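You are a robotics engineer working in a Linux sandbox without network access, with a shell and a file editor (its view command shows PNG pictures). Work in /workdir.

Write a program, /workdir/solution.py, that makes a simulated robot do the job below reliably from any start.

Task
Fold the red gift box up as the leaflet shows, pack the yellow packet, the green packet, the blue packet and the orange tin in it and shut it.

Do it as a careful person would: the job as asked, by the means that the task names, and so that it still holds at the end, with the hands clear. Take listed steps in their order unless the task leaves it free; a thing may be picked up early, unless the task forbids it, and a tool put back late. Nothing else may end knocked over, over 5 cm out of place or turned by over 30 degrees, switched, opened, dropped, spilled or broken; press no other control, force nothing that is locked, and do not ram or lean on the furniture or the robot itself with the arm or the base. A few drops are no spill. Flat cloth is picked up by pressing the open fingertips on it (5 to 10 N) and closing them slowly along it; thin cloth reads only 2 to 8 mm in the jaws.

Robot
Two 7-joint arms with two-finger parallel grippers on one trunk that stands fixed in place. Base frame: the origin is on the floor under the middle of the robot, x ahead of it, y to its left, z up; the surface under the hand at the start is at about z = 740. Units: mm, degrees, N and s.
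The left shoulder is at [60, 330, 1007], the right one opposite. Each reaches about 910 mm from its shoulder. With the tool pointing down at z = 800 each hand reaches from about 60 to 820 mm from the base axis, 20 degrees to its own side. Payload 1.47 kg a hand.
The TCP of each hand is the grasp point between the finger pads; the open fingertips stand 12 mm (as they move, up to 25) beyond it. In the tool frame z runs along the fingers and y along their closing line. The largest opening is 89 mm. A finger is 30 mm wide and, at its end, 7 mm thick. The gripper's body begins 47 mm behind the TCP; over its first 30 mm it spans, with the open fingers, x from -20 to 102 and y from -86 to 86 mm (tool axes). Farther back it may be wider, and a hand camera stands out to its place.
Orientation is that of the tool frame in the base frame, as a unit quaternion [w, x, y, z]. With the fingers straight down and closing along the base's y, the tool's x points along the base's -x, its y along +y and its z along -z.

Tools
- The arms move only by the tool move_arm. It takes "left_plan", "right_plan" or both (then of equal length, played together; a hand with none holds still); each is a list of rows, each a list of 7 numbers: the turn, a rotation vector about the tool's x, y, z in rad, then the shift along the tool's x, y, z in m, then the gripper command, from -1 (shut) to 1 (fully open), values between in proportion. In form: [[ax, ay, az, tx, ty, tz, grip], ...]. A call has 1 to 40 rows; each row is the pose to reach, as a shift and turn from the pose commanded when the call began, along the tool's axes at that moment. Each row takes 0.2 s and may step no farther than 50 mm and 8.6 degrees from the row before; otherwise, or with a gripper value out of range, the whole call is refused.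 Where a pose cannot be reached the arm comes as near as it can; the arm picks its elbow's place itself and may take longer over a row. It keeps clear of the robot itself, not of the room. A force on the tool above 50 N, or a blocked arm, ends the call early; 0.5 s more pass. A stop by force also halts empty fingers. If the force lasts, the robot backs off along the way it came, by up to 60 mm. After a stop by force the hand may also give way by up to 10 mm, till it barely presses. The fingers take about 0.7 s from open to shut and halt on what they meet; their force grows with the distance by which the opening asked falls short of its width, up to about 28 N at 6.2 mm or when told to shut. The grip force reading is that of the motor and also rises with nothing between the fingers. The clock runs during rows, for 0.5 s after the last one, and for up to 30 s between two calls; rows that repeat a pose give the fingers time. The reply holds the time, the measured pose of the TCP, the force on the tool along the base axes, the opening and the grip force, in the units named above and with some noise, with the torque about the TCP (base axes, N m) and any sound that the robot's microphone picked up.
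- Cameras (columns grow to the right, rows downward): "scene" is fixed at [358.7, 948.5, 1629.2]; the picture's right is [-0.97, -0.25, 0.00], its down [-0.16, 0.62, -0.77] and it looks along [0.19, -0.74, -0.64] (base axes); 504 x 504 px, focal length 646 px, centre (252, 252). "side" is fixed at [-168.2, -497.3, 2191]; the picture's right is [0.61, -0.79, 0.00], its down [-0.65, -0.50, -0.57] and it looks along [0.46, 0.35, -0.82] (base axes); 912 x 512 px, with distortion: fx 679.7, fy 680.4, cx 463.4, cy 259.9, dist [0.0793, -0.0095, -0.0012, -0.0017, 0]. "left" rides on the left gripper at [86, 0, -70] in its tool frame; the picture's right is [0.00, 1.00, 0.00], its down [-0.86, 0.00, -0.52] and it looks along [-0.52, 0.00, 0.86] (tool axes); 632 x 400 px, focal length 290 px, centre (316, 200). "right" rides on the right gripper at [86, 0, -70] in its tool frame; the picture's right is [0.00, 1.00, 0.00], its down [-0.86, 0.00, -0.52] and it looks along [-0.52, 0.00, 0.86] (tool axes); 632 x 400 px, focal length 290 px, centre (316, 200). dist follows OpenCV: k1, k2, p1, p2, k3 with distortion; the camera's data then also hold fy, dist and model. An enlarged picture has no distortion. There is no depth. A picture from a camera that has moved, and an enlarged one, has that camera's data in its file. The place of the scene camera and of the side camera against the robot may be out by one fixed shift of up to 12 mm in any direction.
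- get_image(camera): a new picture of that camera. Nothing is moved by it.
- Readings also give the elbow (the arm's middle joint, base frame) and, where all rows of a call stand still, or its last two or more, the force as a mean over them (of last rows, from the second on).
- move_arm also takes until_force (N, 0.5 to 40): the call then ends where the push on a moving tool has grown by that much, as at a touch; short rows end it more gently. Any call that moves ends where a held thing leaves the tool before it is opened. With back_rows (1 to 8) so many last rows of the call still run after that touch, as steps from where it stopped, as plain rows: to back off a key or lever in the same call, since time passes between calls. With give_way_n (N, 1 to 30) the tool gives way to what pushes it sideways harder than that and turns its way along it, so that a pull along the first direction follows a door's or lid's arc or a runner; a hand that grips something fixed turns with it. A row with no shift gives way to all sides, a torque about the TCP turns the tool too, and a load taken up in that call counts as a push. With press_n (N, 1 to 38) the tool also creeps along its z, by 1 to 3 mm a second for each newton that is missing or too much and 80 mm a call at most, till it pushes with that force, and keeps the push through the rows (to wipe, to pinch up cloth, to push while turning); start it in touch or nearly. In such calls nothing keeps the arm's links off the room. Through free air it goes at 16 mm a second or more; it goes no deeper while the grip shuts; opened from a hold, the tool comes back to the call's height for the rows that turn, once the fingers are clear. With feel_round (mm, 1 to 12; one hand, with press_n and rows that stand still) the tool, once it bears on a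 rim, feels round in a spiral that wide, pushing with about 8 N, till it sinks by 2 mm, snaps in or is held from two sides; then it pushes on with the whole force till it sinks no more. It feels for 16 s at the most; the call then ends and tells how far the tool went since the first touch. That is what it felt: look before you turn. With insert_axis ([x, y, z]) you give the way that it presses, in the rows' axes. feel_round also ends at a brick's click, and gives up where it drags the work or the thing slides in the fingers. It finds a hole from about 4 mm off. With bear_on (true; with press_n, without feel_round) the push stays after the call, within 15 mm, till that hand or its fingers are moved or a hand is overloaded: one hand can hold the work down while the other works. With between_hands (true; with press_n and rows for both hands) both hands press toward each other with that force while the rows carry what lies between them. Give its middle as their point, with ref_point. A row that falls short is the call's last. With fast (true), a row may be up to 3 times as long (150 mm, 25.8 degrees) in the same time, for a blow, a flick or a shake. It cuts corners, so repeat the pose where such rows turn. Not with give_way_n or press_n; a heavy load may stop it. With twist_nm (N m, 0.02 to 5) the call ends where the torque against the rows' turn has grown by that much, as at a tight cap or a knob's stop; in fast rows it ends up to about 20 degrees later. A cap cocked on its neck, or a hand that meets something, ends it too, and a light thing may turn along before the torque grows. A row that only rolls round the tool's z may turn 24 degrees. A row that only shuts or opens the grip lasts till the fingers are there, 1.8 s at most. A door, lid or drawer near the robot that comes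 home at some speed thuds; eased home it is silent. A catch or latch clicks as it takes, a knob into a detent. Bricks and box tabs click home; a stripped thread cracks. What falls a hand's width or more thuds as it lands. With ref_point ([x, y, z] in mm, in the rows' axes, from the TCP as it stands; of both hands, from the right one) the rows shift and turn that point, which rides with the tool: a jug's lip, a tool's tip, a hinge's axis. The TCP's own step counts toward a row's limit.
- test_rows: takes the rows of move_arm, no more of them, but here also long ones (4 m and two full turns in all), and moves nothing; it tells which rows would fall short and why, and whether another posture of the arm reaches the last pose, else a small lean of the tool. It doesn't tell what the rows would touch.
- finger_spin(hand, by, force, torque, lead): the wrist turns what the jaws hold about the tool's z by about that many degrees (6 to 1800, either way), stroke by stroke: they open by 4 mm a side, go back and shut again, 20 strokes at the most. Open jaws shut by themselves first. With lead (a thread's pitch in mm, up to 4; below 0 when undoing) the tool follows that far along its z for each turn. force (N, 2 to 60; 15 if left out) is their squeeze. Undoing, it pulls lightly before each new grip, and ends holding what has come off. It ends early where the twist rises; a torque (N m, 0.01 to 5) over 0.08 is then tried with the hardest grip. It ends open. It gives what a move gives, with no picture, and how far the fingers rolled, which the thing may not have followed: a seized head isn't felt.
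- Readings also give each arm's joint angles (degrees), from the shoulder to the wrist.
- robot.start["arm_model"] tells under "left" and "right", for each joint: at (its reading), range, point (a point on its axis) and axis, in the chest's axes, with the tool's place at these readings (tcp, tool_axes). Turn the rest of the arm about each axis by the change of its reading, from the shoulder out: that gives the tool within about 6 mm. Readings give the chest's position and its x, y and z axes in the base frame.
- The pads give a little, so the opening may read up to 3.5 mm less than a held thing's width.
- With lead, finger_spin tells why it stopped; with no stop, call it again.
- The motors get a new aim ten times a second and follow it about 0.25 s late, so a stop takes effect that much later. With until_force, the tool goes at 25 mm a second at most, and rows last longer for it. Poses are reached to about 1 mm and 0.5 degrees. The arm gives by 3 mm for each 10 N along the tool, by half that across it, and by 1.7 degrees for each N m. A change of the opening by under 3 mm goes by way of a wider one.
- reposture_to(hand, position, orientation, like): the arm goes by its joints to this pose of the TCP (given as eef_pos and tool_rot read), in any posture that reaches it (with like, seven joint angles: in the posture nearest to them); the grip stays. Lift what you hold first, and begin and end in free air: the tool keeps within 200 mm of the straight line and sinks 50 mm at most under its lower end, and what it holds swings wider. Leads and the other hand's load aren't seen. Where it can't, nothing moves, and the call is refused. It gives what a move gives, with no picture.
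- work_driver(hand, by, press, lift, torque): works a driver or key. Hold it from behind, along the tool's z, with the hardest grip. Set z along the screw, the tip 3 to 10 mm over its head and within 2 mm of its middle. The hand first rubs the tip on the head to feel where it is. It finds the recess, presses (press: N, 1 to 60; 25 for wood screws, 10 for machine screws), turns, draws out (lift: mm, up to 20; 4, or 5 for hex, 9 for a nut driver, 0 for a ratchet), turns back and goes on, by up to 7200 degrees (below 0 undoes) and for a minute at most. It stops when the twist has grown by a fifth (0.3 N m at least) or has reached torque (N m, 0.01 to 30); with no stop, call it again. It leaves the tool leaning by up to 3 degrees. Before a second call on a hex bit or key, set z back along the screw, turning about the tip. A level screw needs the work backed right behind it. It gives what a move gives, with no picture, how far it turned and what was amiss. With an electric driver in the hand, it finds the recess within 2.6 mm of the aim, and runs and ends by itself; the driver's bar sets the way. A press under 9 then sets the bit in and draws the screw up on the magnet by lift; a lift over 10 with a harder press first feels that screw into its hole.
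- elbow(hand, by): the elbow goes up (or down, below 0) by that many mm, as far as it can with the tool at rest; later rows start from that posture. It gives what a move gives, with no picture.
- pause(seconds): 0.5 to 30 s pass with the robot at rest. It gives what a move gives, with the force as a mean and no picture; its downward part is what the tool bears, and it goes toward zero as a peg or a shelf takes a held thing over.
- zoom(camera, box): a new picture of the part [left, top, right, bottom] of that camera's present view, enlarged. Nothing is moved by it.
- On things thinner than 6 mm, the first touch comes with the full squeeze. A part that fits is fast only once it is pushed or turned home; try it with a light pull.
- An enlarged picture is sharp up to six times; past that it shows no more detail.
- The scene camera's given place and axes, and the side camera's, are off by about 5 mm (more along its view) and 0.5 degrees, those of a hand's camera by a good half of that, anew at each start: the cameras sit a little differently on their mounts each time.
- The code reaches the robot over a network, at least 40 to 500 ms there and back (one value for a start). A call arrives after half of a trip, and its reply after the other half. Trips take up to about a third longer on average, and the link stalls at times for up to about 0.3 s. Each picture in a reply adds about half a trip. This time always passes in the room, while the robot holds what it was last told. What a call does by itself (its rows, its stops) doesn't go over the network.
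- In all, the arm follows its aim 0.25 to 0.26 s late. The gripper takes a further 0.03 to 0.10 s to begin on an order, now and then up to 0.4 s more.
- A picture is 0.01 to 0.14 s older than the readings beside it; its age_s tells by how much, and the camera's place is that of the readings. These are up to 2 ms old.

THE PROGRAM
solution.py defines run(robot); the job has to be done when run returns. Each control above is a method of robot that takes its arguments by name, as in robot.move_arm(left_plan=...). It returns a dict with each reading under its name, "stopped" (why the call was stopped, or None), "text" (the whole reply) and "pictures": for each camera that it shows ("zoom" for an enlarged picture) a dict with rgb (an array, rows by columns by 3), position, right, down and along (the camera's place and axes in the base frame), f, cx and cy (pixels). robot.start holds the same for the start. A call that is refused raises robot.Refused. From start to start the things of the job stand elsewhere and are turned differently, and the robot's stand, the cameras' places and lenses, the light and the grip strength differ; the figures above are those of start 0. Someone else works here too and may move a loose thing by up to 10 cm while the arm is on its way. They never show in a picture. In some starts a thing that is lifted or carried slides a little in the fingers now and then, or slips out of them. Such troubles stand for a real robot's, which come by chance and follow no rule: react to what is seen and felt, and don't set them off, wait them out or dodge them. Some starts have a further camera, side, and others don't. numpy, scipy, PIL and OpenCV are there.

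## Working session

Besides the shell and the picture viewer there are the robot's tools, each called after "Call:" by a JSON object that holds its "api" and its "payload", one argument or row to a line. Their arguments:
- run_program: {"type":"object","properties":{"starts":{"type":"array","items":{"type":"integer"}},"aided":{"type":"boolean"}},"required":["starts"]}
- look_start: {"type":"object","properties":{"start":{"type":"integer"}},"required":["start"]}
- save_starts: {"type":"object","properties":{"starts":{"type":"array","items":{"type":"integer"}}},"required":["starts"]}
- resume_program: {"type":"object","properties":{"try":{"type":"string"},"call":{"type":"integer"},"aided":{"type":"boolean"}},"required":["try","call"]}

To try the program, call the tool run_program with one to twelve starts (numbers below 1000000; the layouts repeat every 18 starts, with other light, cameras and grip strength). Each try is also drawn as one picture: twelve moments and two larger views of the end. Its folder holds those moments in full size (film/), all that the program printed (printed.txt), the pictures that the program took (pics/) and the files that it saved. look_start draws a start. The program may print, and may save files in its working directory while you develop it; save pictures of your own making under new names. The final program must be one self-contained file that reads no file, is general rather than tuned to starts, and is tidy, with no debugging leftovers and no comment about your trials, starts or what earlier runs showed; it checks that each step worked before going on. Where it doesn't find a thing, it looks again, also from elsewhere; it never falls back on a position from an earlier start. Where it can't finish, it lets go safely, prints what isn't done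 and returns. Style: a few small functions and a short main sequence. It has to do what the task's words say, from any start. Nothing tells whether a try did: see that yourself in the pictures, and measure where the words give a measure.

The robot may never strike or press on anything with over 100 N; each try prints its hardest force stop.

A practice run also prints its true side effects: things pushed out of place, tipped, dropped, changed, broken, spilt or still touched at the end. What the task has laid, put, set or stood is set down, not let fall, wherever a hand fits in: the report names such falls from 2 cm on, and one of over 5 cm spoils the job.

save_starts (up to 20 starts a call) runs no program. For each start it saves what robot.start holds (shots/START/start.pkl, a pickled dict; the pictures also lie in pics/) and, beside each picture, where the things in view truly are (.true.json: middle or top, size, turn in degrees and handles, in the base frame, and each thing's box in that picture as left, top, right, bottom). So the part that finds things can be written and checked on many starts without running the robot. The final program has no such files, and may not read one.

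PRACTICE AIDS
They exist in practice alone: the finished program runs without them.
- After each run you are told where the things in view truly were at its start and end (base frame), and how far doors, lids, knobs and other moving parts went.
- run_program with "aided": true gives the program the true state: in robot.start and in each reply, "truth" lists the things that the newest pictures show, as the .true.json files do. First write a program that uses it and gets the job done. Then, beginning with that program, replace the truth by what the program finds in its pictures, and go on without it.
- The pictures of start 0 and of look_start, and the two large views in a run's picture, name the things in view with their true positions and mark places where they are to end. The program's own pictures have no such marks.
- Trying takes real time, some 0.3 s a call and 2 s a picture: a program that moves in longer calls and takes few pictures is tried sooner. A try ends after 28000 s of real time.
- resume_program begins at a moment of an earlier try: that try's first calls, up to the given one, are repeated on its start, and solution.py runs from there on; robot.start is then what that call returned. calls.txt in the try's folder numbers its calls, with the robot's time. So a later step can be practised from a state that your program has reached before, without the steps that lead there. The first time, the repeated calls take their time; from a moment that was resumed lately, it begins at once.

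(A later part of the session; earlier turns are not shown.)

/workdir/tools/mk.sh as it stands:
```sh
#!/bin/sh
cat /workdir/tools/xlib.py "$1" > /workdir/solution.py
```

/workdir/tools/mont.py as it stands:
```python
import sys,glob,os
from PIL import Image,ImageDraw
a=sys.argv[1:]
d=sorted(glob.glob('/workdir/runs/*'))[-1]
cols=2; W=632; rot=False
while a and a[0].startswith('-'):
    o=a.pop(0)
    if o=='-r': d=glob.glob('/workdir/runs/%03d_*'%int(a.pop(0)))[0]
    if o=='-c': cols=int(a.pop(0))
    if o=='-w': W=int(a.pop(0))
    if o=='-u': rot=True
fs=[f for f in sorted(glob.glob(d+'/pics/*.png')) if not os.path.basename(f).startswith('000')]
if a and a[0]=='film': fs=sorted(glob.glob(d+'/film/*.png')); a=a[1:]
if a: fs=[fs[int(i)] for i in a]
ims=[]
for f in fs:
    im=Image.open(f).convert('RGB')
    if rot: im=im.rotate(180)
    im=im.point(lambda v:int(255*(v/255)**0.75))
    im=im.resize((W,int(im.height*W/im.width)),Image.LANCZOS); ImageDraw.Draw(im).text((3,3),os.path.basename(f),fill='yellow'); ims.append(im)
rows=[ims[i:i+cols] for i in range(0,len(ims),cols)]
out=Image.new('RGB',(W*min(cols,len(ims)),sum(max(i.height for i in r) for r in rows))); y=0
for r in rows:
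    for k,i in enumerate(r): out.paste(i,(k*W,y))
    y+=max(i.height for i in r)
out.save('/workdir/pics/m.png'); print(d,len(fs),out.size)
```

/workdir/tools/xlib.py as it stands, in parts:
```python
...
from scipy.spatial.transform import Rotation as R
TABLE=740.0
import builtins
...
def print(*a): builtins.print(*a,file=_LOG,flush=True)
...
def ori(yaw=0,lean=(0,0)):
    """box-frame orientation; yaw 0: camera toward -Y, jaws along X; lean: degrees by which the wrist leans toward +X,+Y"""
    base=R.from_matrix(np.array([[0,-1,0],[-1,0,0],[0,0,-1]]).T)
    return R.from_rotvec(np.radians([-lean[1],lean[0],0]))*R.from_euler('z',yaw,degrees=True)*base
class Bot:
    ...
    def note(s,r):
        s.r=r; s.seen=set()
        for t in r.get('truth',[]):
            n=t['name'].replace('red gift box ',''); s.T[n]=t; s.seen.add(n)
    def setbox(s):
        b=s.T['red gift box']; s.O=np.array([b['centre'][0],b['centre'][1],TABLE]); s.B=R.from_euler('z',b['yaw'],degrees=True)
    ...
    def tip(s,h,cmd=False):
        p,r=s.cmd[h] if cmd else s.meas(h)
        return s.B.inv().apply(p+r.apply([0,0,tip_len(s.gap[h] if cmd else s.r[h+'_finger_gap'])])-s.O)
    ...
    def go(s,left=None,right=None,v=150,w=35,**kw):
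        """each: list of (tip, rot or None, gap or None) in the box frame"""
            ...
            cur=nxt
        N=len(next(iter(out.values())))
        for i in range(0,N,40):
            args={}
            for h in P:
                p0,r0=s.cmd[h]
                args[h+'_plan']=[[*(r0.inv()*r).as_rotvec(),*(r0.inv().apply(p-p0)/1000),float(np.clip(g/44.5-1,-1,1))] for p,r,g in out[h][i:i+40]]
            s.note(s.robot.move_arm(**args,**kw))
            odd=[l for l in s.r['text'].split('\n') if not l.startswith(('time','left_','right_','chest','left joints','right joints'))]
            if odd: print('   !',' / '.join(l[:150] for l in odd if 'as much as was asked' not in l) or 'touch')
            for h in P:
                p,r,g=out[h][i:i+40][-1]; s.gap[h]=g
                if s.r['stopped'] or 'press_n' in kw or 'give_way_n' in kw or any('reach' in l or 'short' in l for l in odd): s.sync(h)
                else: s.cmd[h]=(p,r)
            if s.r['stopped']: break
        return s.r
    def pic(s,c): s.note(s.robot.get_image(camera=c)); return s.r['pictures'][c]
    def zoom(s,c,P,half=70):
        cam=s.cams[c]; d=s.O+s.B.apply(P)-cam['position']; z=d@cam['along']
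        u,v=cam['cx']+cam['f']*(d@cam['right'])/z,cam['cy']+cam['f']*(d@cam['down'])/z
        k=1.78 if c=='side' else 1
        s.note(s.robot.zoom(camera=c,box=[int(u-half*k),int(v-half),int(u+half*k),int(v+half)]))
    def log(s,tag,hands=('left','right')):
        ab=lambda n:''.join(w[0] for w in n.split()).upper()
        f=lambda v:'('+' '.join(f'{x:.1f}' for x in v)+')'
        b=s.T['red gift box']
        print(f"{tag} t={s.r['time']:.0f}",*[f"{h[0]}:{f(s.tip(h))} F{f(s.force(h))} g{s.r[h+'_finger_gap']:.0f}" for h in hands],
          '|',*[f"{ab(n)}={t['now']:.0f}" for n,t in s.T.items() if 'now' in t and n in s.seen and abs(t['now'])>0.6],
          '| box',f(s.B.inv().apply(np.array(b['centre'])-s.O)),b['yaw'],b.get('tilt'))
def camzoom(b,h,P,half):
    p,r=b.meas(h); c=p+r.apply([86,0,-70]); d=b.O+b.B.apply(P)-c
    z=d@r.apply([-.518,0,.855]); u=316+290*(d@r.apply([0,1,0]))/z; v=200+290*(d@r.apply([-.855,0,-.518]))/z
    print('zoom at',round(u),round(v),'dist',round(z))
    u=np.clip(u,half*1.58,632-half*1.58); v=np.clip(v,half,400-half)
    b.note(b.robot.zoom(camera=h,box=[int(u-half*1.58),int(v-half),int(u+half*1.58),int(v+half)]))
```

Call:
{"api": "run_program", "payload": {
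  "starts": [0],
  "aided": true
}}

```text
start 0: the program crashed; ended at 11 s after 5 calls; force stops 0; side effects: none; picture: runs/008_start0/film.png
truly, at the start (base frame, mm): red gift box middle [554.0, 146.0, 741.0], turned -91.0 degrees; yellow packet middle [700.0, -90.0, 749.0], turned -161.0 degrees; red gift box inside top [556.0, 146.0, 743.0], turned -91.0 degrees; green packet middle [490.0, -92.0, 749.0], turned -72.0 degrees; blue packet middle [393.0, -120.0, 749.0], turned 62.0 degrees; orange tin middle [686.0, -182.0, 749.0], turned 95.0 degrees; herb basket middle [519.0, -275.0, 767.0], turned 90.0 degrees; spreader disc middle [414.0, -280.0, 748.0], turned 90.0 degrees; red gift box right front ear middle [457.0, 21.0, 741.0], turned to -0.0 degrees (shut 90.0, open 0.0); riser stem middle [634.0, -285.0, 822.0], turned 90.0 degrees; red gift box right side middle [552.0, 20.0, 741.0], turned to 0.0 degrees (shut 90.0, open 0.0); red gift box left front ear middle [461.0, 273.0, 741.0], turned to -0.0 degrees (shut 90.0, open 0.0); red gift box wall top middle [433.0, 148.0, 741.0], turned to -0.0 degrees (shut 90.0, open 0.0); red gift box front wall middle [460.0, 147.0, 741.0], turned to -0.0 degrees (shut 90.0, open 0.0); red gift box inner wall middle [405.0, 148.0, 741.0], turned to -0.0 degrees (shut 90.0, open 0.0); red tea plaque middle [384.0, -390.0, 766.0], turned -90.0 degrees
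truly, at the end (base frame, mm): red gift box middle [554.0, 146.0, 741.0], turned -91.0 degrees; yellow packet middle [700.0, -90.0, 749.0], turned -161.0 degrees; red gift box inside top [556.0, 146.0, 743.0], turned -91.0 degrees; green packet middle [490.0, -92.0, 749.0], turned -72.0 degrees; blue packet middle [393.0, -120.0, 749.0], turned 62.0 degrees; orange tin middle [686.0, -182.0, 749.0], turned 95.0 degrees; red gift box right side middle [552.0, 20.0, 741.0], turned to 0.0 degrees (shut 90.0, open 0.0); red gift box right front ear middle [457.0, 21.0, 741.0], turned to -0.0 degrees (shut 90.0, open 0.0); red gift box front wall middle [460.0, 147.0, 741.0], turned to -0.0 degrees (shut 90.0, open 0.0); red gift box back wall middle [648.0, 144.0, 741.0], turned to -0.0 degrees (shut 90.0, open 0.0); red gift box right back ear middle [646.0, 19.0, 741.0], turned to 0.0 degrees (shut 90.0, open 0.0); red gift box wall top middle [433.0, 148.0, 741.0], turned to -0.0 degrees (shut 90.0, open 0.0); red gift box left side middle [556.0, 272.0, 741.0], turned to 0.0 degrees (shut 90.0, open 0.0); red gift box inner wall middle [405.0, 148.0, 741.0], turned to -0.0 degrees (shut 90.0, open 0.0); red gift box left front ear middle [461.0, 273.0, 741.0], turned to -0.0 degrees (shut 90.0, open 0.0); red gift box left back ear middle [649.0, 270.0, 741.0], turned to 0.0 degrees (shut 90.0, open 0.0)
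truly, parts that move: red gift box right front ear turns from 90 (shut) to 0 (open) degrees: -0 at the start, -0 to -0 on the way, -0 at the end; red gift box right side turns from 90 (shut) to 0 (open) degrees: 0 at the start, 0 to 0 on the way, 0 at the end; red gift box left front ear turns from 90 (shut) to 0 (open) degrees: -0 at the start, -0 to -0 on the way, -0 at the end; red gift box wall top turns from 90 (shut) to 0 (open) degrees: -0 at the start, -0 to -0 on the way, -0 at the end; red gift box front wall turns from 90 (shut) to 0 (open) degrees: -0 at the start, -0 to -0 on the way, -0 at the end; red gift box inner wall turns from 90 (shut) to 0 (open) degrees: -0 at the start, -0 to -0 on the way, -0 at the end; red gift box right back ear turns from 90 (shut) to 0 (open) degrees: 0 at the start, 0 to 0 on the way, 0 at the end; red gift box back wall turns from 90 (shut) to 0 (open) degrees: -0 at the start, -0 to -0 on the way, -0 at the end
Traceback (most recent call last):
  File "solution.py", line 95, in run
    b.pic('left'); camzoom(b,'left',(170,0,25),70); camzoom(b,'left',(170,0,8),34)
                   ~~~~~~~^^^^^^^^^^^^^^^^^^^^^^^^
  File "solution.py", line 85, in camzoom
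    p,r=b.meas(h); c=p+r.apply([86,0,-70]); d=b.O+b.B.apply(P)-c
        ~~~~~~^^^
  File "solution.py", line 29, in meas
    q=s.r[h+'_tool_rot']; return np.array(s.r[h+'_eef_pos']),R.from_quat([q[1],q[2],q[3],q[0]])
      ~~~^^^^^^^^^^^^^^^
KeyError: 'left_tool_rot'
```

```bash
cd /workdir; tools/lg; python3 tools/mont.py -u 1 2 4 5
```

```text
/workdir/runs/008_start0
   ! right hand out of reach, approached as far as the arm can: row 11 (row 11: joint 7 at its end (1 is at the shoulder); short by 17.0 mm and 6.0 degrees
   ! right hand out of reach, approached as far as the arm can: row 1 (row 1: joint 7 at its end (1 is at the shoulder); short by 6.0 mm and 0.0 degrees)
r t=5 l:(-84.3 -115.5 328.0) F(0.3 0.2 0.6) g89 r:(182.6 -18.9 84.3) F(0.0 0.0 0.2) g0 | | box (0.0 0.0 1.0) -91.0 0
   ! left hand out of reach, approached as far as the arm can: row 10 (row 10: joint 7 at its end (1 is at the shoulder); short by 1.0 mm and 6.0 degrees)
l t=11 l:(20.9 -0.4 106.9) F(0.9 0.5 0.1) g89 r:(182.6 -18.7 84.3) F(-0.6 0.3 0.7) g0 | | box (0.0 0.0 1.0) -91.0 0
        ~~~~~~^^^
  File "solution.py", line 29, in meas
    q=s.r[h+'_tool_rot']; return np.array(s.r[h+'_eef_pos']),R.from_quat([q[1],q[2],q[3],q[0]])
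      ~~~^^^^^^^^^^^^^^^
KeyError: 'left_tool_rot'Traceback (most recent call last):
  File "/workdir/tools/mont.py", line 14, in <module>
    if a: fs=[fs[int(i)] for i in a]
              ~~^^^^^^^^
IndexError: list index out of range
```

View /workdir/pics/m.png

```text
The path /workdir/pics/m.png does not exist. Please provide a valid path.
```

```bash
cd /workdir; sed -i 's/s.r=r; s.seen=set()/s.r={**s.r,**r}; s.seen=set()/' tools/xlib.py
cat > exp/e2.py <<'E'
def run(robot):
    b=Bot(robot); b.cams=robot.start['pictures']; H=('right',)
    b.go(right=[((170,0,60),ori(0),0),((170,0,1),)]); b.log('r')
    b.go(left=[((-60,0,200),ori(90),89),(None,ori(180)),(None,ori(270))]); b.go(left=[((20,0,100),ori(270,(-25,0)),89),((70,0,15),ori(270,(-30,0)),89)]); b.log('l')
    b.pic('left'); camzoom(b,'left',(170,0,25),70); camzoom(b,'left',(170,0,8),34)
    b.go(left=[((20,0,60),)])
    b.go(right=[((185,0,10),ori(-90),0),((185,0,1),)]); b.go(left=[((70,0,15),)]); b.log('l')
    b.pic('left'); camzoom(b,'left',(185,0,25),70); camzoom(b,'left',(185,0,8),34)
E
tools/mk.sh exp/e2.py
```

```text
(no output)
```

Call:
{"api": "run_program", "payload": {
  "starts": [0],
  "aided": true
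}}

```text
start 0: the program ran to its end; ended at 22 s after 12 calls; force stops 0; side effects: none; picture: runs/009_start0/film.png
truly, at the start (base frame, mm): red gift box middle [554.0, 146.0, 741.0], turned -91.0 degrees; yellow packet middle [700.0, -90.0, 749.0], turned -161.0 degrees; red gift box inside top [556.0, 146.0, 743.0], turned -91.0 degrees; green packet middle [490.0, -92.0, 749.0], turned -72.0 degrees; blue packet middle [393.0, -120.0, 749.0], turned 62.0 degrees; orange tin middle [686.0, -182.0, 749.0], turned 95.0 degrees; herb basket middle [519.0, -275.0, 767.0], turned 90.0 degrees; spreader disc middle [414.0, -280.0, 748.0], turned 90.0 degrees; red gift box right front ear middle [457.0, 21.0, 741.0], turned to -0.0 degrees (shut 90.0, open 0.0); riser stem middle [634.0, -285.0, 822.0], turned 90.0 degrees; red gift box right side middle [552.0, 20.0, 741.0], turned to 0.0 degrees (shut 90.0, open 0.0); red gift box left front ear middle [461.0, 273.0, 741.0], turned to -0.0 degrees (shut 90.0, open 0.0); red gift box wall top middle [433.0, 148.0, 741.0], turned to -0.0 degrees (shut 90.0, open 0.0); red gift box front wall middle [460.0, 147.0, 741.0], turned to -0.0 degrees (shut 90.0, open 0.0); red gift box inner wall middle [405.0, 148.0, 741.0], turned to -0.0 degrees (shut 90.0, open 0.0); red tea plaque middle [384.0, -390.0, 766.0], turned -90.0 degrees
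truly, at the end (base frame, mm): red gift box middle [554.0, 146.0, 741.0], turned -91.0 degrees; yellow packet middle [700.0, -90.0, 749.0], turned -161.0 degrees; red gift box inside top [556.0, 146.0, 743.0], turned -91.0 degrees; green packet middle [490.0, -92.0, 749.0], turned -72.0 degrees; blue packet middle [393.0, -120.0, 749.0], turned 62.0 degrees; orange tin middle [686.0, -182.0, 749.0], turned 95.0 degrees; red gift box right side middle [552.0, 20.0, 741.0], turned to 0.0 degrees (shut 90.0, open 0.0); red gift box right front ear middle [457.0, 21.0, 741.0], turned to -0.0 degrees (shut 90.0, open 0.0); red gift box right back ear middle [646.0, 19.0, 741.0], turned to 0.0 degrees (shut 90.0, open 0.0); red gift box front wall middle [460.0, 147.0, 741.0], turned to -0.0 degrees (shut 90.0, open 0.0); red gift box back wall middle [648.0, 144.0, 741.0], turned to -0.0 degrees (shut 90.0, open 0.0); red gift box wall top middle [433.0, 148.0, 741.0], turned to -0.0 degrees (shut 90.0, open 0.0); red gift box inner wall middle [405.0, 148.0, 741.0], turned to -0.0 degrees (shut 90.0, open 0.0); red gift box left side middle [556.0, 272.0, 741.0], turned to 0.0 degrees (shut 90.0, open 0.0); red gift box right lid wing middle [738.0, 28.0, 741.0], turned to 0.0 degrees (shut 90.0, open 0.0); red gift box lid middle [737.0, 143.0, 741.0], turned to -0.0 degrees (shut 90.0, open 0.0)
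truly, parts that move: red gift box right front ear turns from 90 (shut) to 0 (open) degrees: -0 at the start, -0 to -0 on the way, -0 at the end; red gift box right side turns from 90 (shut) to 0 (open) degrees: 0 at the start, 0 to 0 on the way, 0 at the end; red gift box left front ear turns from 90 (shut) to 0 (open) degrees: -0 at the start, -0 to -0 on the way, -0 at the end; red gift box wall top turns from 90 (shut) to 0 (open) degrees: -0 at the start, -0 to -0 on the way, -0 at the end; red gift box front wall turns from 90 (shut) to 0 (open) degrees: -0 at the start, -0 to -0 on the way, -0 at the end; red gift box inner wall turns from 90 (shut) to 0 (open) degrees: -0 at the start, -0 to -0 on the way, -0 at the end; red gift box right back ear turns from 90 (shut) to 0 (open) degrees: 0 at the start, 0 to 0 on the way, 0 at the end; red gift box right lid wing turns from 90 (shut) to 0 (open) degrees: 0 at the start, 0 to 0 on the way, 0 at the end
```

```bash
cd /workdir; tools/lg; python3 tools/mont.py -u 1 2 4 5
```

```text
/workdir/runs/009_start0
r t=3 l:(-84.2 -115.6 328.0) F(-0.0 0.9 0.6) g89 r:(169.1 0.2 1.5) F(-0.0 0.6 0.8) g0 | | box (0.0 0.0 1.0) -91.0 0
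l t=14 l:(70.7 -0.8 14.5) F(1.2 0.2 0.3) g89 r:(169.2 -0.4 0.7) F(1.1 -0.2 -0.6) g0 | | box (0.0 0.0 1.0) -91.0 0
zoom at 317 329 dist 197
zoom at 317 303 dist 205
l t=22 l:(70.9 -0.3 14.5) F(0.2 0.7 0.3) g89 r:(185.8 -1.1 0.5) F(0.2 0.6 -0.1) g0 | | box (0.0 0.0 1.0) -91.0 0
zoom at 316 331 dist 210
zoom at 316 306 dist 218
/workdir/runs/009_start0 4 (1264, 800)
```

View /workdir/pics/m.png

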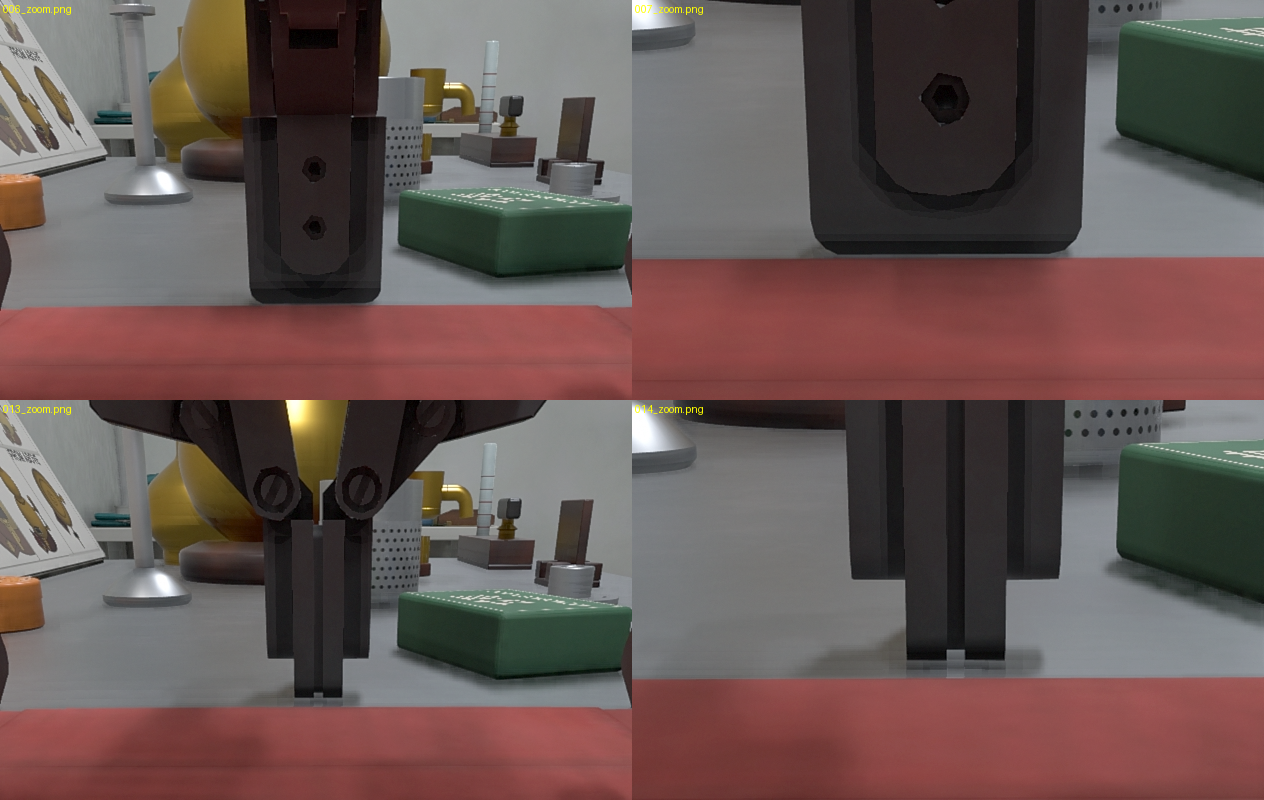

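```bash
cd /workdir
cat > exp/e1.py <<'E'
def run(robot):
    b=Bot(robot); b.cams=robot.start['pictures']; H=('right',)
    b.go(left=[((-70,0,60),ori(),0)],right=[((162,0,60),ori(),0)])
    b.go(left=[((-70,0,6),)]); b.go(left=[((-70,0,0),)],v=10,until_force=3)
    b.go(left=[(None,)]*4,press_n=20,bear_on=True); b.log('hold')
    b.setbox(); b.pic('right')
    def trial(name,r,gap,loc,push,zs=-0.5):
        off=r.apply(loc)
        def P(x,z): return (np.array([x,0,z])-off,r,gap)
        def lg(t): b.log(t,H); print('      pt',np.round(b.tip('right')+off,1))
        print('==',name,off)
        b.go(right=[P(156,25)],v=100); b.go(right=[P(156,3)],v=60)
        b.go(right=[P(156,-5)],v=10,until_force=2)
        z0=(b.tip('right')+off)[2]; print('z0',z0)
        b.go(right=[P(150.5-push,z0+zs)]*3,v=10); lg('in')
        for z in [3,8]:
            b.go(right=[P(150.5-push-z*z/98,z0+z)],v=10); lg(f'z{z}')
        b.go(right=[P(160,30)],v=60); b.log('off',H)
        if b.T['right side']['now']>2:
            b.go(right=[((140,0,35),ori(-90),0),((140,0,3),),((140,0,3),),((140,0,35),)],v=40); b.log('flat',H)
    trial('pad2',ori(0,(2.5,0)),85,[0,-42.5,0],3)
    trial('pad2',ori(0,(2.5,0)),85,[0,-42.5,0],6)
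    trial('narrow0',ori(-90,(0,0)),0,[15,0,0],2)
    trial('narrow-8',ori(-90,(-8,0)),0,[15,0,0],2)
    trial('narrow-20',ori(-90,(-20,0)),0,[15,0,0],2)
E
tools/mk.sh exp/e1.py
```

```text
(no output)
```

Call:
{"api": "run_program", "payload": {
  "starts": [0],
  "aided": true
}}

```text
start 0: the program ran to its end; ended at 53 s after 40 calls; force stops 0; side effects: gift is still touched; picture: runs/010_start0/film.png
truly, at the start (base frame, mm): red gift box middle [554.0, 146.0, 741.0], turned -91.0 degrees; yellow packet middle [700.0, -90.0, 749.0], turned -161.0 degrees; red gift box inside top [556.0, 146.0, 743.0], turned -91.0 degrees; green packet middle [490.0, -92.0, 749.0], turned -72.0 degrees; blue packet middle [393.0, -120.0, 749.0], turned 62.0 degrees; orange tin middle [686.0, -182.0, 749.0], turned 95.0 degrees; herb basket middle [519.0, -275.0, 767.0], turned 90.0 degrees; spreader disc middle [414.0, -280.0, 748.0], turned 90.0 degrees; red gift box right front ear middle [457.0, 21.0, 741.0], turned to -0.0 degrees (shut 90.0, open 0.0); riser stem middle [634.0, -285.0, 822.0], turned 90.0 degrees; red gift box right side middle [552.0, 20.0, 741.0], turned to 0.0 degrees (shut 90.0, open 0.0); red gift box left front ear middle [461.0, 273.0, 741.0], turned to -0.0 degrees (shut 90.0, open 0.0); red gift box wall top middle [433.0, 148.0, 741.0], turned to -0.0 degrees (shut 90.0, open 0.0); red gift box front wall middle [460.0, 147.0, 741.0], turned to -0.0 degrees (shut 90.0, open 0.0); red gift box inner wall middle [405.0, 148.0, 741.0], turned to -0.0 degrees (shut 90.0, open 0.0); red tea plaque middle [384.0, -390.0, 766.0], turned -90.0 degrees
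truly, at the end (base frame, mm): red gift box middle [558.0, 145.0, 741.0], turned -91.0 degrees; yellow packet middle [700.0, -90.0, 749.0], turned -161.0 degrees; red gift box inside top [559.0, 145.0, 743.0], turned -91.0 degrees; green packet middle [455.0, -159.0, 749.0], turned -74.0 degrees; blue packet middle [393.0, -120.0, 749.0], turned 62.0 degrees; orange tin middle [686.0, -182.0, 749.0], turned 95.0 degrees; red gift box left side middle [559.0, 272.0, 741.0], turned to 0.1 degrees (shut 90.0, open 0.0); red gift box right side middle [556.0, 19.0, 742.0], turned to 1.2 degrees (shut 90.0, open 0.0); red gift box left back ear middle [653.0, 270.0, 742.0], turned to 0.1 degrees (shut 90.0, open 0.0); red gift box left front ear middle [464.0, 273.0, 742.0], turned to 0.0 degrees (shut 90.0, open 0.0); red gift box right front ear middle [461.0, 21.0, 742.0], turned to -0.0 degrees (shut 90.0, open 0.0); red gift box right back ear middle [649.0, 18.0, 742.0], turned to 0.1 degrees (shut 90.0, open 0.0); red gift box back wall middle [651.0, 144.0, 741.0], turned to 0.1 degrees (shut 90.0, open 0.0); red gift box front wall middle [464.0, 147.0, 742.0], turned to 0.0 degrees (shut 90.0, open 0.0); red gift box wall top middle [436.0, 147.0, 742.0], turned to -0.0 degrees (shut 90.0, open 0.0); red gift box inner wall middle [409.0, 147.0, 742.0], turned to -0.0 degrees (shut 90.0, open 0.0)
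truly, parts that move: red gift box right front ear turns from 90 (shut) to 0 (open) degrees: -0 at the start, -0 to -0 on the way, -0 at the end; red gift box right side turns from 90 (shut) to 0 (open) degrees: 0 at the start, 0 to 7.7 on the way, 1.2 at the end; red gift box left front ear turns from 90 (shut) to 0 (open) degrees: -0 at the start, -0 to -0 on the way, 0 at the end; red gift box wall top turns from 90 (shut) to 0 (open) degrees: -0 at the start, -0 to -0 on the way, -0 at the end; red gift box front wall turns from 90 (shut) to 0 (open) degrees: -0 at the start, -0 to -0 on the way, 0 at the end; red gift box inner wall turns from 90 (shut) to 0 (open) degrees: -0 at the start, -0 to -0 on the way, -0 at the end; red gift box left side turns from 90 (shut) to 0 (open) degrees: 0 at the start, 0 to 0.1 on the way, 0.1 at the end; red gift box right back ear turns from 90 (shut) to 0 (open) degrees: 0 at the start, 0 to 0.1 on the way, 0.1 at the end
```

```bash
cd /workdir; tools/lg
```

```text
/workdir/runs/010_start0
   ! touch
hold t=6 l:(-68.6 1.8 2.6) F(-1.7 -6.0 20.3) g0 r:(163.1 -1.7 60.5) F(-0.7 0.2 -0.7) g0 | | box (1.0 2.0 1.0) -91.0 0
== pad2 [42.45954942  0.         -1.85382396]
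   ! touch
z0 0.5355831596849789
in t=12 r:(106.7 0.1 1.9) F(4.6 -0.5 0.9) g86 | | box (0.0 0.0 1.0) -91.0 0
      pt [1.492e+02 1.000e-01 1.000e-01]
z3 t=13 r:(107.0 0.2 4.4) F(3.4 -0.5 -0.2) g86 | RS=2 | box (0.0 0.0 1.0) -91.0 0
      pt [149.5   0.2   2.5]
z8 t=14 r:(106.7 0.2 9.1) F(2.6 0.3 -2.7) g86 | RS=7 | box (0.0 0.0 1.0) -91.0 0
      pt [149.2   0.2   7.2]
off t=16 r:(117.1 -0.1 32.5) F(-0.4 -0.0 -0.2) g86 | | box (0.0 0.0 1.0) -91.0 0
== pad2 [42.45954942  0.         -1.85382396]
   ! touch
z0 0.6332051887888106
in t=21 r:(106.7 1.3 2.0) F(4.6 -2.4 2.5) g86 | | box (-0.0 1.0 1.0) -91.0 0
      pt [149.2   1.3   0.2]
z3 t=22 r:(106.4 1.5 3.3) F(5.0 -1.6 -0.2) g86 | RS=2 | box (-0.0 1.0 1.0) -91.0 0
      pt [148.8   1.5   1.5]
z8 t=23 r:(106.0 1.9 8.6) F(5.3 0.3 -2.1) g86 | RS=8 | box (-0.0 1.0 1.0) -91.0 0
      pt [148.5   1.9   6.8]
off t=25 r:(118.5 0.3 32.1) F(0.8 0.2 0.3) g85 | | box (-0.0 1.0 1.0) -91.0 0
== narrow0 [-1.50000000e+01 -3.33066907e-15  0.00000000e+00]
   ! touch
z0 0.02569650377358812
in t=32 r:(164.9 -0.7 0.0) F(1.5 1.9 1.4) g0 | | box (-0.0 1.0 1.0) -91.0 0
      pt [149.9  -0.7   0. ]
z3 t=33 r:(165.0 -1.2 1.7) F(1.4 -0.2 -0.1) g0 | RS=2 | box (-0.0 1.0 1.0) -91.0 0
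      pt [150.   -1.2   1.7]
z8 t=34 r:(163.3 -0.7 8.3) F(-0.1 -0.4 -0.2) g0 | RS=1 | box (-0.0 1.0 1.0) -91.0 0
      pt [148.3  -0.7   8.3]
off t=36 r:(175.5 0.2 30.4) F(-0.4 -0.1 -0.4) g0 | RS=1 | box (-0.0 1.0 1.0) -91.0 0
== narrow-8 [-1.48540210e+01 -1.67579885e-15 -2.08759651e+00]
   ! touch
z0 0.191138543295867
in t=41 r:(165.3 0.6 2.1) F(3.3 -1.4 -0.2) g0 | RS=1 | box (-0.0 2.0 1.0) -91.0 0
      pt [150.5   0.6  -0. ]
z3 t=42 r:(164.9 1.0 5.4) F(1.8 -0.9 -1.4) g0 | RS=3 | box (-0.0 2.0 1.0) -91.0 0
      pt [150.1   1.    3.3]
z8 t=44 r:(163.0 0.7 10.7) F(-0.3 -0.4 -0.1) g0 | | box (-0.0 2.0 1.0) -91.0 0
      pt [148.2   0.7   8.7]
off t=45 r:(175.6 0.8 31.9) F(-0.4 0.4 -0.4) g0 | | box (-0.0 2.0 1.0) -91.0 0
== narrow-20 [-1.40953893e+01 -1.71232994e-15 -5.13030215e+00]
   ! touch
z0 0.16881503726239977
in t=50 r:(165.3 0.8 5.3) F(3.1 -0.2 3.2) g0 | | box (-0.0 2.0 1.0) -91.0 0
      pt [151.2   0.8   0.2]
z3 t=51 r:(164.8 0.1 6.3) F(3.3 1.0 -0.5) g0 | | box (-0.0 2.0 1.0) -91.0 0
      pt [1.507e+02 1.000e-01 1.200e+00]
z8 t=52 r:(162.9 0.1 13.1) F(0.8 0.6 0.1) g0 | RS=1 | box (-0.0 2.0 1.0) -91.0 0
      pt [1.488e+02 1.000e-01 8.000e+00]
off t=53 r:(175.3 -0.4 35.3) F(0.1 0.6 0.3) g0 | RS=1 | box (-0.0 2.0 1.0) -91.0 0
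```

```bash
cd /workdir; sed -i 's/^TABLE=740.0/TABLE=740.0\nnp.set_printoptions(suppress=True,precision=1)/' tools/xlib.py
cat > exp/e1.py <<'E'
def run(robot):
    b=Bot(robot); b.cams=robot.start['pictures']; H=('right',)
    b.go(left=[((-80,0,60),ori(0,(-10,0)),0)],right=[((170,0,60),ori(),0)])
    b.go(right=[((170,0,4),)]); b.go(right=[((170,0,-4),)],v=10,until_force=3); b.log('t',H)
    for d in [1,3,5]:
        b.go(right=[((170,0,-d),)]); b.log(f'd{d}',H)
        b.go(right=[((170,0,-d),)]*5); b.log(f'd{d} again',H)
    b.note(robot.pause(seconds=3)); b.log('wait',H)
    b.go(right=[((170,0,20),)]); b.log('up',H)
    b.go(left=[((-80,0,6),)]); b.go(left=[((-80,0,0),)],v=10,until_force=3)
    b.go(left=[(None,)]*4,press_n=20,bear_on=True); b.log('hold')
    b.setbox(); b.pic('right')
    r=ori(0,(2.5,0))
    def P(x,z,gap=85): return (np.array([x,0,z])-r.apply([0,-gap/2,0]),r,gap)
    def lg(t): b.log(t,H); print('      pt',b.tip('right')+r.apply([0,-b.gap['right']/2,0]))
    b.go(right=[P(156,25)],v=100); b.go(right=[P(156,3)],v=60)
    b.go(right=[P(156,-5)],v=10,until_force=2)
    b.go(right=[P(146,0)]*3,v=10); lg('in')
    for th in [5,10,15,20,30,40,50]:
        a=np.radians(th)
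        b.go(right=[P(97+49*np.cos(a),49*np.sin(a))]*4,v=20); lg(f'th{th}')
    b.go(right=[P(125,30,40)],v=30); lg('narrow')
    for x in [115,103,95,85,75,65]:
        b.go(right=[P(x,30,40)]*4,v=40); lg(f'x{x}')
        if x<110:
            b.go(right=[P(x+35,30,70)],v=40); b.log('   release',H)
    b.note(robot.pause(seconds=20)); b.log('wait',H)
    b.zoom('scene',(100,0,30),70)
E
tools/mk.sh exp/e1.py
```

```text
(no output)
```

Call:
{"api": "run_program", "payload": {
  "starts": [0],
  "aided": true
}}

```text
start 0: the program ran to its end; ended at 79 s after 40 calls; force stops 1, the hardest at 50 N; side effects: gift is still touched; picture: runs/011_start0/film.png
truly, at the start (base frame, mm): red gift box middle [554.0, 146.0, 741.0], turned -91.0 degrees; yellow packet middle [700.0, -90.0, 749.0], turned -161.0 degrees; red gift box inside top [556.0, 146.0, 743.0], turned -91.0 degrees; green packet middle [490.0, -92.0, 749.0], turned -72.0 degrees; blue packet middle [393.0, -120.0, 749.0], turned 62.0 degrees; orange tin middle [686.0, -182.0, 749.0], turned 95.0 degrees; herb basket middle [519.0, -275.0, 767.0], turned 90.0 degrees; spreader disc middle [414.0, -280.0, 748.0], turned 90.0 degrees; red gift box right front ear middle [457.0, 21.0, 741.0], turned to -0.0 degrees (shut 90.0, open 0.0); riser stem middle [634.0, -285.0, 822.0], turned 90.0 degrees; red gift box right side middle [552.0, 20.0, 741.0], turned to 0.0 degrees (shut 90.0, open 0.0); red gift box left front ear middle [461.0, 273.0, 741.0], turned to -0.0 degrees (shut 90.0, open 0.0); red gift box wall top middle [433.0, 148.0, 741.0], turned to -0.0 degrees (shut 90.0, open 0.0); red gift box front wall middle [460.0, 147.0, 741.0], turned to -0.0 degrees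 (shut 90.0, open 0.0); red gift box inner wall middle [405.0, 148.0, 741.0], turned to -0.0 degrees (shut 90.0, open 0.0); red tea plaque middle [384.0, -390.0, 766.0], turned -90.0 degrees
truly, at the end (base frame, mm): red gift box middle [557.0, 145.0, 741.0], turned -91.0 degrees; yellow packet middle [700.0, -90.0, 749.0], turned -161.0 degrees; red gift box inside top [559.0, 145.0, 743.0], turned -91.0 degrees; green packet middle [490.0, -92.0, 749.0], turned -72.0 degrees; blue packet middle [393.0, -120.0, 749.0], turned 62.0 degrees; orange tin middle [686.0, -182.0, 749.0], turned 95.0 degrees; red gift box left side middle [559.0, 271.0, 742.0], turned to 1.3 degrees (shut 90.0, open 0.0); red gift box right side middle [555.0, 19.0, 744.0], turned to 6.9 degrees (shut 90.0, open 0.0); red gift box left back ear middle [652.0, 269.0, 742.0], turned to 0.1 degrees (shut 90.0, open 0.0); red gift box left front ear middle [464.0, 272.0, 742.0], turned to 0.0 degrees (shut 90.0, open 0.0); red gift box right back ear middle [648.0, 17.0, 744.0], turned to -0.0 degrees (shut 90.0, open 0.0); red gift box right front ear middle [460.0, 20.0, 744.0], turned to -0.0 degrees (shut 90.0, open 0.0); red gift box front wall middle [463.0, 146.0, 742.0], turned to 0.1 degrees (shut 90.0, open 0.0); red gift box back wall middle [651.0, 143.0, 741.0], turned to 0.0 degrees (shut 90.0, open 0.0); red gift box wall top middle [435.0, 147.0, 742.0], turned to -0.0 degrees (shut 90.0, open 0.0); red gift box inner wall middle [408.0, 147.0, 742.0], turned to -0.0 degrees (shut 90.0, open 0.0)
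truly, parts that move: red gift box right front ear turns from 90 (shut) to 0 (open) degrees: -0 at the start, -0 to -0 on the way, -0 at the end; red gift box right side turns from 90 (shut) to 0 (open) degrees: 0 at the start, 0 to 15.3 on the way, 6.9 at the end; red gift box left front ear turns from 90 (shut) to 0 (open) degrees: -0 at the start, -0 to -0 on the way, 0 at the end; red gift box wall top turns from 90 (shut) to 0 (open) degrees: -0 at the start, -0 to -0 on the way, -0 at the end; red gift box front wall turns from 90 (shut) to 0 (open) degrees: -0 at the start, -0 to 0.2 on the way, 0.1 at the end; red gift box inner wall turns from 90 (shut) to 0 (open) degrees: -0 at the start, -0 to -0 on the way, -0 at the end; red gift box left side turns from 90 (shut) to 0 (open) degrees: 0 at the start, 0 to 2.2 on the way, 1.3 at the end; red gift box left back ear turns from 90 (shut) to 0 (open) degrees: 0 at the start, 0 to 0.1 on the way, 0.1 at the end
```

```bash
cd /workdir; tools/lg
```

```text
/workdir/runs/011_start0
   ! touch
t t=6 r:(170.9 -1.0 0.0) F(0.4 -0.2 0.1) g0 | | box (0.0 0.0 1.0) -91.0 0
d1 t=7 r:(170.4 0.2 0.0) F(0.8 -2.4 5.1) g0 | | box (0.0 0.0 1.0) -91.0 0
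d1 again t=9 r:(170.4 0.2 0.0) F(1.7 -2.8 4.7) g0 | | box (0.0 0.0 1.0) -91.0 0
d3 t=10 r:(170.4 0.2 0.0) F(1.6 -2.1 6.9) g0 | | box (0.0 0.0 1.0) -91.0 0
d3 again t=11 r:(170.4 0.2 0.0) F(0.5 -1.6 7.5) g0 | | box (0.0 0.0 1.0) -91.0 0
d5 t=12 r:(170.3 0.3 0.0) F(3.2 -4.6 10.6) g0 | | box (0.0 0.0 1.0) -91.0 0
d5 again t=14 r:(170.3 0.3 0.0) F(2.1 -5.2 10.1) g0 | | box (0.0 0.0 1.0) -91.0 0
wait t=17 r:(170.3 0.3 0.0) F(1.9 -5.7 9.7) g0 | | box (0.0 0.0 1.0) -91.0 0
up t=18 r:(169.6 0.2 19.3) F(-0.2 0.9 -0.6) g0 | | box (0.0 0.0 1.0) -91.0 0
   ! touch
hold t=22 l:(-77.6 1.6 2.8) F(-4.3 -5.2 19.6) g0 r:(169.5 0.3 20.0) F(-0.0 0.3 0.4) g0 | | box (1.0 2.0 1.0) -91.0 0
   ! touch
in t=28 r:(107.3 1.3 2.1) F(5.2 -0.3 1.7) g86 | | box (0.0 0.0 1.0) -91.0 0
      pt [149.8   1.3   0.2]
th5 t=30 r:(107.2 1.3 5.7) F(5.5 0.3 -1.3) g86 | RS=5 | box (0.0 0.0 1.0) -91.0 0
      pt [149.7   1.3   3.9]
th10 t=31 r:(107.1 1.1 8.8) F(3.9 1.5 -0.4) g86 | RS=8 | box (0.0 0.0 1.0) -91.0 0
      pt [149.5   1.1   6.9]
th15 t=33 r:(106.3 0.9 12.6) F(6.2 0.1 -1.5) g86 | RS=10 | box (0.0 0.0 2.0) -91.0 0
      pt [148.8   0.9  10.8]
th20 t=34 r:(105.7 1.0 16.3) F(7.3 0.0 -1.9) g86 | RS=12 LS=1 | box (0.0 0.0 3.0) -91.0 1
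      pt [148.2   1.   14.5]
th30 t=36 r:(104.3 1.2 24.3) F(8.0 -0.3 -1.2) g86 | RS=15 LS=2 | box (-0.0 1.0 5.0) -91.0 2
      pt [146.8   1.2  22.5]
   ! stops so far: 1, the hardest at 50 N / stopped in row 3 (left hand): the force on the tool passed its limit at 50 N (the readings are from after the stop); the commanded pose is now the mea
th40 t=37 r:(99.4 1.6 28.0) F(-1.4 0.3 0.5) g85 | RS=7 LS=1 | box (-0.0 1.0 1.0) -91.0 0
      pt [141.9   1.6  26.1]
   ! stops so far: 1, the hardest at 50 N
th50 t=40 r:(85.6 0.4 39.2) F(0.0 -0.4 -0.7) g85 | RS=7 LS=1 | box (-0.0 1.0 1.0) -91.0 0
      pt [128.    0.4  37.3]
   ! stops so far: 1, the hardest at 50 N
narrow t=41 r:(105.3 1.6 31.4) F(1.1 0.1 -0.2) g39 | RS=7 LS=1 | box (-0.0 1.0 1.0) -91.0 0
      pt [125.3   1.6  30.5]
   ! stops so far: 1, the hardest at 50 N
x115 t=42 r:(95.1 1.5 30.7) F(-0.5 -0.4 0.2) g39 | RS=7 LS=1 | box (-0.0 1.0 1.0) -91.0 0
      pt [115.1   1.5  29.8]
   ! stops so far: 1, the hardest at 50 N
x103 t=44 r:(83.4 0.5 31.0) F(-0.5 -0.5 -0.6) g39 | RS=7 LS=1 | box (-0.0 1.0 1.0) -91.0 0
      pt [103.4   0.5  30.1]
   ! stops so far: 1, the hardest at 50 N
   release t=45 r:(101.9 0.6 31.4) F(-0.5 0.5 0.6) g70 | RS=7 LS=1 | box (-0.0 1.0 1.0) -91.0 0
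   ! stops so far: 1, the hardest at 50 N
x95 t=47 r:(74.0 1.2 30.3) F(1.2 -1.3 -0.4) g40 | RS=7 LS=1 | box (-0.0 1.0 1.0) -91.0 0
      pt [94.   1.2 29.4]
   ! stops so far: 1, the hardest at 50 N
   release t=49 r:(95.1 0.9 32.0) F(-0.1 -0.8 0.2) g70 | RS=7 LS=1 | box (-0.0 1.0 1.0) -91.0 0
   ! stops so far: 1, the hardest at 50 N
x85 t=51 r:(64.1 0.6 31.4) F(0.2 0.3 0.4) g40 | RS=7 LS=1 | box (-0.0 1.0 1.0) -91.0 0
      pt [84.1  0.6 30.6]
   ! stops so far: 1, the hardest at 50 N
   release t=52 r:(83.9 1.1 32.2) F(0.7 0.0 0.1) g70 | RS=7 LS=1 | box (-0.0 1.0 1.0) -91.0 0
   ! stops so far: 1, the hardest at 50 N
x75 t=54 r:(53.9 1.0 30.8) F(-0.4 0.7 0.3) g40 | RS=7 LS=1 | box (-0.0 1.0 1.0) -91.0 0
      pt [73.9  1.  30. ]
   ! stops so far: 1, the hardest at 50 N
   release t=55 r:(74.9 0.1 31.3) F(-0.1 -0.7 -0.3) g70 | RS=7 LS=1 | box (-0.0 1.0 1.0) -91.0 0
   ! stops so far: 1, the hardest at 50 N
x65 t=57 r:(45.1 0.4 30.2) F(-0.4 -0.2 0.4) g40 | RS=7 LS=1 | box (-0.0 1.0 1.0) -91.0 0
      pt [65.1  0.4 29.4]
   ! stops so far: 1, the hardest at 50 N
   release t=58 r:(65.3 0.4 30.8) F(0.2 0.9 -0.2) g70 | RS=7 LS=1 | box (-0.0 1.0 1.0) -91.0 0
wait t=79 r:(65.3 0.3 30.9) F(1.0 0.0 -0.1) g70 | RS=7 LS=1 | box (-0.0 1.0 1.0) -91.0 0
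```

```bash
cd /workdir; sed -i "s/'right joints'))\]/'right joints','stops so far'))]/" tools/xlib.py
cat > exp/e1.py <<'E'
def run(robot):
    b=Bot(robot); b.cams=robot.start['pictures']; H=('right',)
    b.go(left=[((-40,0,150),ori(90),0),(None,ori(180)),(None,ori(270)),((-10,0,40),ori(270,(-20,0)))],w=42)
    b.go(left=[((-10,0,11),)]); b.go(left=[((-10,0,0),)],v=10,until_force=3)
    b.go(left=[(None,)]*4,press_n=20,bear_on=True); b.log('hold')
    b.setbox(); b.zoom('side',(50,0,30),70)
    r=ori(0,(2.5,0))
    def P(x,z,gap=85): return (np.array([x,0,z])-r.apply([0,-gap/2,0]),r,gap)
    def lg(t): b.log(t); print('      pt',b.tip('right')+r.apply([0,-b.gap['right']/2,0]))
    b.go(right=[P(156,25)],v=150); b.go(right=[P(156,3)],v=60)
    b.go(right=[P(156,-5)],v=10,until_force=2)
    b.go(right=[P(146,0)]*3,v=10); lg('in')
    for th in [10,20,30,40,50]:
        a=np.radians(th)
        b.go(right=[P(97+49*np.cos(a),49*np.sin(a))]*4,v=20); lg(f'th{th}')
    b.go(right=[P(125,30,50)],v=30); lg('narrow')
    for x in [115,103,95,85,75,65]:
        b.go(right=[P(x,30,50)]*4,v=40); lg(f'x{x}')
        if x<110:
            b.go(right=[P(x+35,30,70)],v=40); b.log('   release',H)
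    b.note(robot.pause(seconds=20)); b.log('wait',H)
    b.zoom('scene',(100,0,30),70)
E
tools/mk.sh exp/e1.py
```

```text
(no output)
```

Call:
{"api": "run_program", "payload": {
  "starts": [0],
  "aided": true
}}

```text
start 0: the program ran to its end; ended at 71 s after 28 calls; force stops 0; side effects: gift is still touched; picture: runs/012_start0/film.png
truly, at the start (base frame, mm): red gift box middle [554.0, 146.0, 741.0], turned -91.0 degrees; yellow packet middle [700.0, -90.0, 749.0], turned -161.0 degrees; red gift box inside top [556.0, 146.0, 743.0], turned -91.0 degrees; green packet middle [490.0, -92.0, 749.0], turned -72.0 degrees; blue packet middle [393.0, -120.0, 749.0], turned 62.0 degrees; orange tin middle [686.0, -182.0, 749.0], turned 95.0 degrees; herb basket middle [519.0, -275.0, 767.0], turned 90.0 degrees; spreader disc middle [414.0, -280.0, 748.0], turned 90.0 degrees; red gift box right front ear middle [457.0, 21.0, 741.0], turned to -0.0 degrees (shut 90.0, open 0.0); riser stem middle [634.0, -285.0, 822.0], turned 90.0 degrees; red gift box right side middle [552.0, 20.0, 741.0], turned to 0.0 degrees (shut 90.0, open 0.0); red gift box left front ear middle [461.0, 273.0, 741.0], turned to -0.0 degrees (shut 90.0, open 0.0); red gift box wall top middle [433.0, 148.0, 741.0], turned to -0.0 degrees (shut 90.0, open 0.0); red gift box front wall middle [460.0, 147.0, 741.0], turned to -0.0 degrees (shut 90.0, open 0.0); red gift box inner wall middle [405.0, 148.0, 741.0], turned to -0.0 degrees (shut 90.0, open 0.0); red tea plaque middle [384.0, -390.0, 766.0], turned -90.0 degrees
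truly, at the end (base frame, mm): red gift box middle [558.0, 145.0, 741.0], turned -91.0 degrees; yellow packet middle [700.0, -90.0, 749.0], turned -161.0 degrees; red gift box inside top [559.0, 145.0, 743.0], turned -91.0 degrees; green packet middle [490.0, -92.0, 749.0], turned -72.0 degrees; blue packet middle [393.0, -120.0, 749.0], turned 62.0 degrees; orange tin middle [686.0, -182.0, 749.0], turned 95.0 degrees; red gift box right side middle [556.0, 19.0, 741.0], turned to 0.0 degrees (shut 90.0, open 0.0); red gift box back wall middle [651.0, 144.0, 741.0], turned to 0.0 degrees (shut 90.0, open 0.0); red gift box front wall middle [464.0, 146.0, 741.0], turned to 0.0 degrees (shut 90.0, open 0.0); red gift box left side middle [559.0, 271.0, 742.0], turned to 0.1 degrees (shut 90.0, open 0.0); red gift box right front ear middle [461.0, 21.0, 742.0], turned to 0.0 degrees (shut 90.0, open 0.0); red gift box right back ear middle [649.0, 18.0, 742.0], turned to 0.1 degrees (shut 90.0, open 0.0); red gift box wall top middle [436.0, 147.0, 742.0], turned to -0.0 degrees (shut 90.0, open 0.0); red gift box left back ear middle [653.0, 270.0, 742.0], turned to 0.1 degrees (shut 90.0, open 0.0); red gift box left front ear middle [464.0, 273.0, 742.0], turned to -0.0 degrees (shut 90.0, open 0.0); red gift box inner wall middle [408.0, 147.0, 742.0], turned to -0.0 degrees (shut 90.0, open 0.0)
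truly, parts that move: red gift box right front ear turns from 90 (shut) to 0 (open) degrees: -0 at the start, -0 to -0 on the way, 0 at the end; red gift box right side turns from 90 (shut) to 0 (open) degrees: 0 at the start, 0 to 7.6 on the way, 0 at the end; red gift box left front ear turns from 90 (shut) to 0 (open) degrees: -0 at the start, -0 to -0 on the way, -0 at the end; red gift box wall top turns from 90 (shut) to 0 (open) degrees: -0 at the start, -0 to -0 on the way, -0 at the end; red gift box front wall turns from 90 (shut) to 0 (open) degrees: -0 at the start, -0 to -0 on the way, 0 at the end; red gift box inner wall turns from 90 (shut) to 0 (open) degrees: -0 at the start, -0 to -0 on the way, -0 at the end; red gift box back wall turns from 90 (shut) to 0 (open) degrees: -0 at the start, -0 to -0 on the way, 0 at the end; red gift box left side turns from 90 (shut) to 0 (open) degrees: 0 at the start, 0 to 0.1 on the way, 0.1 at the end
```

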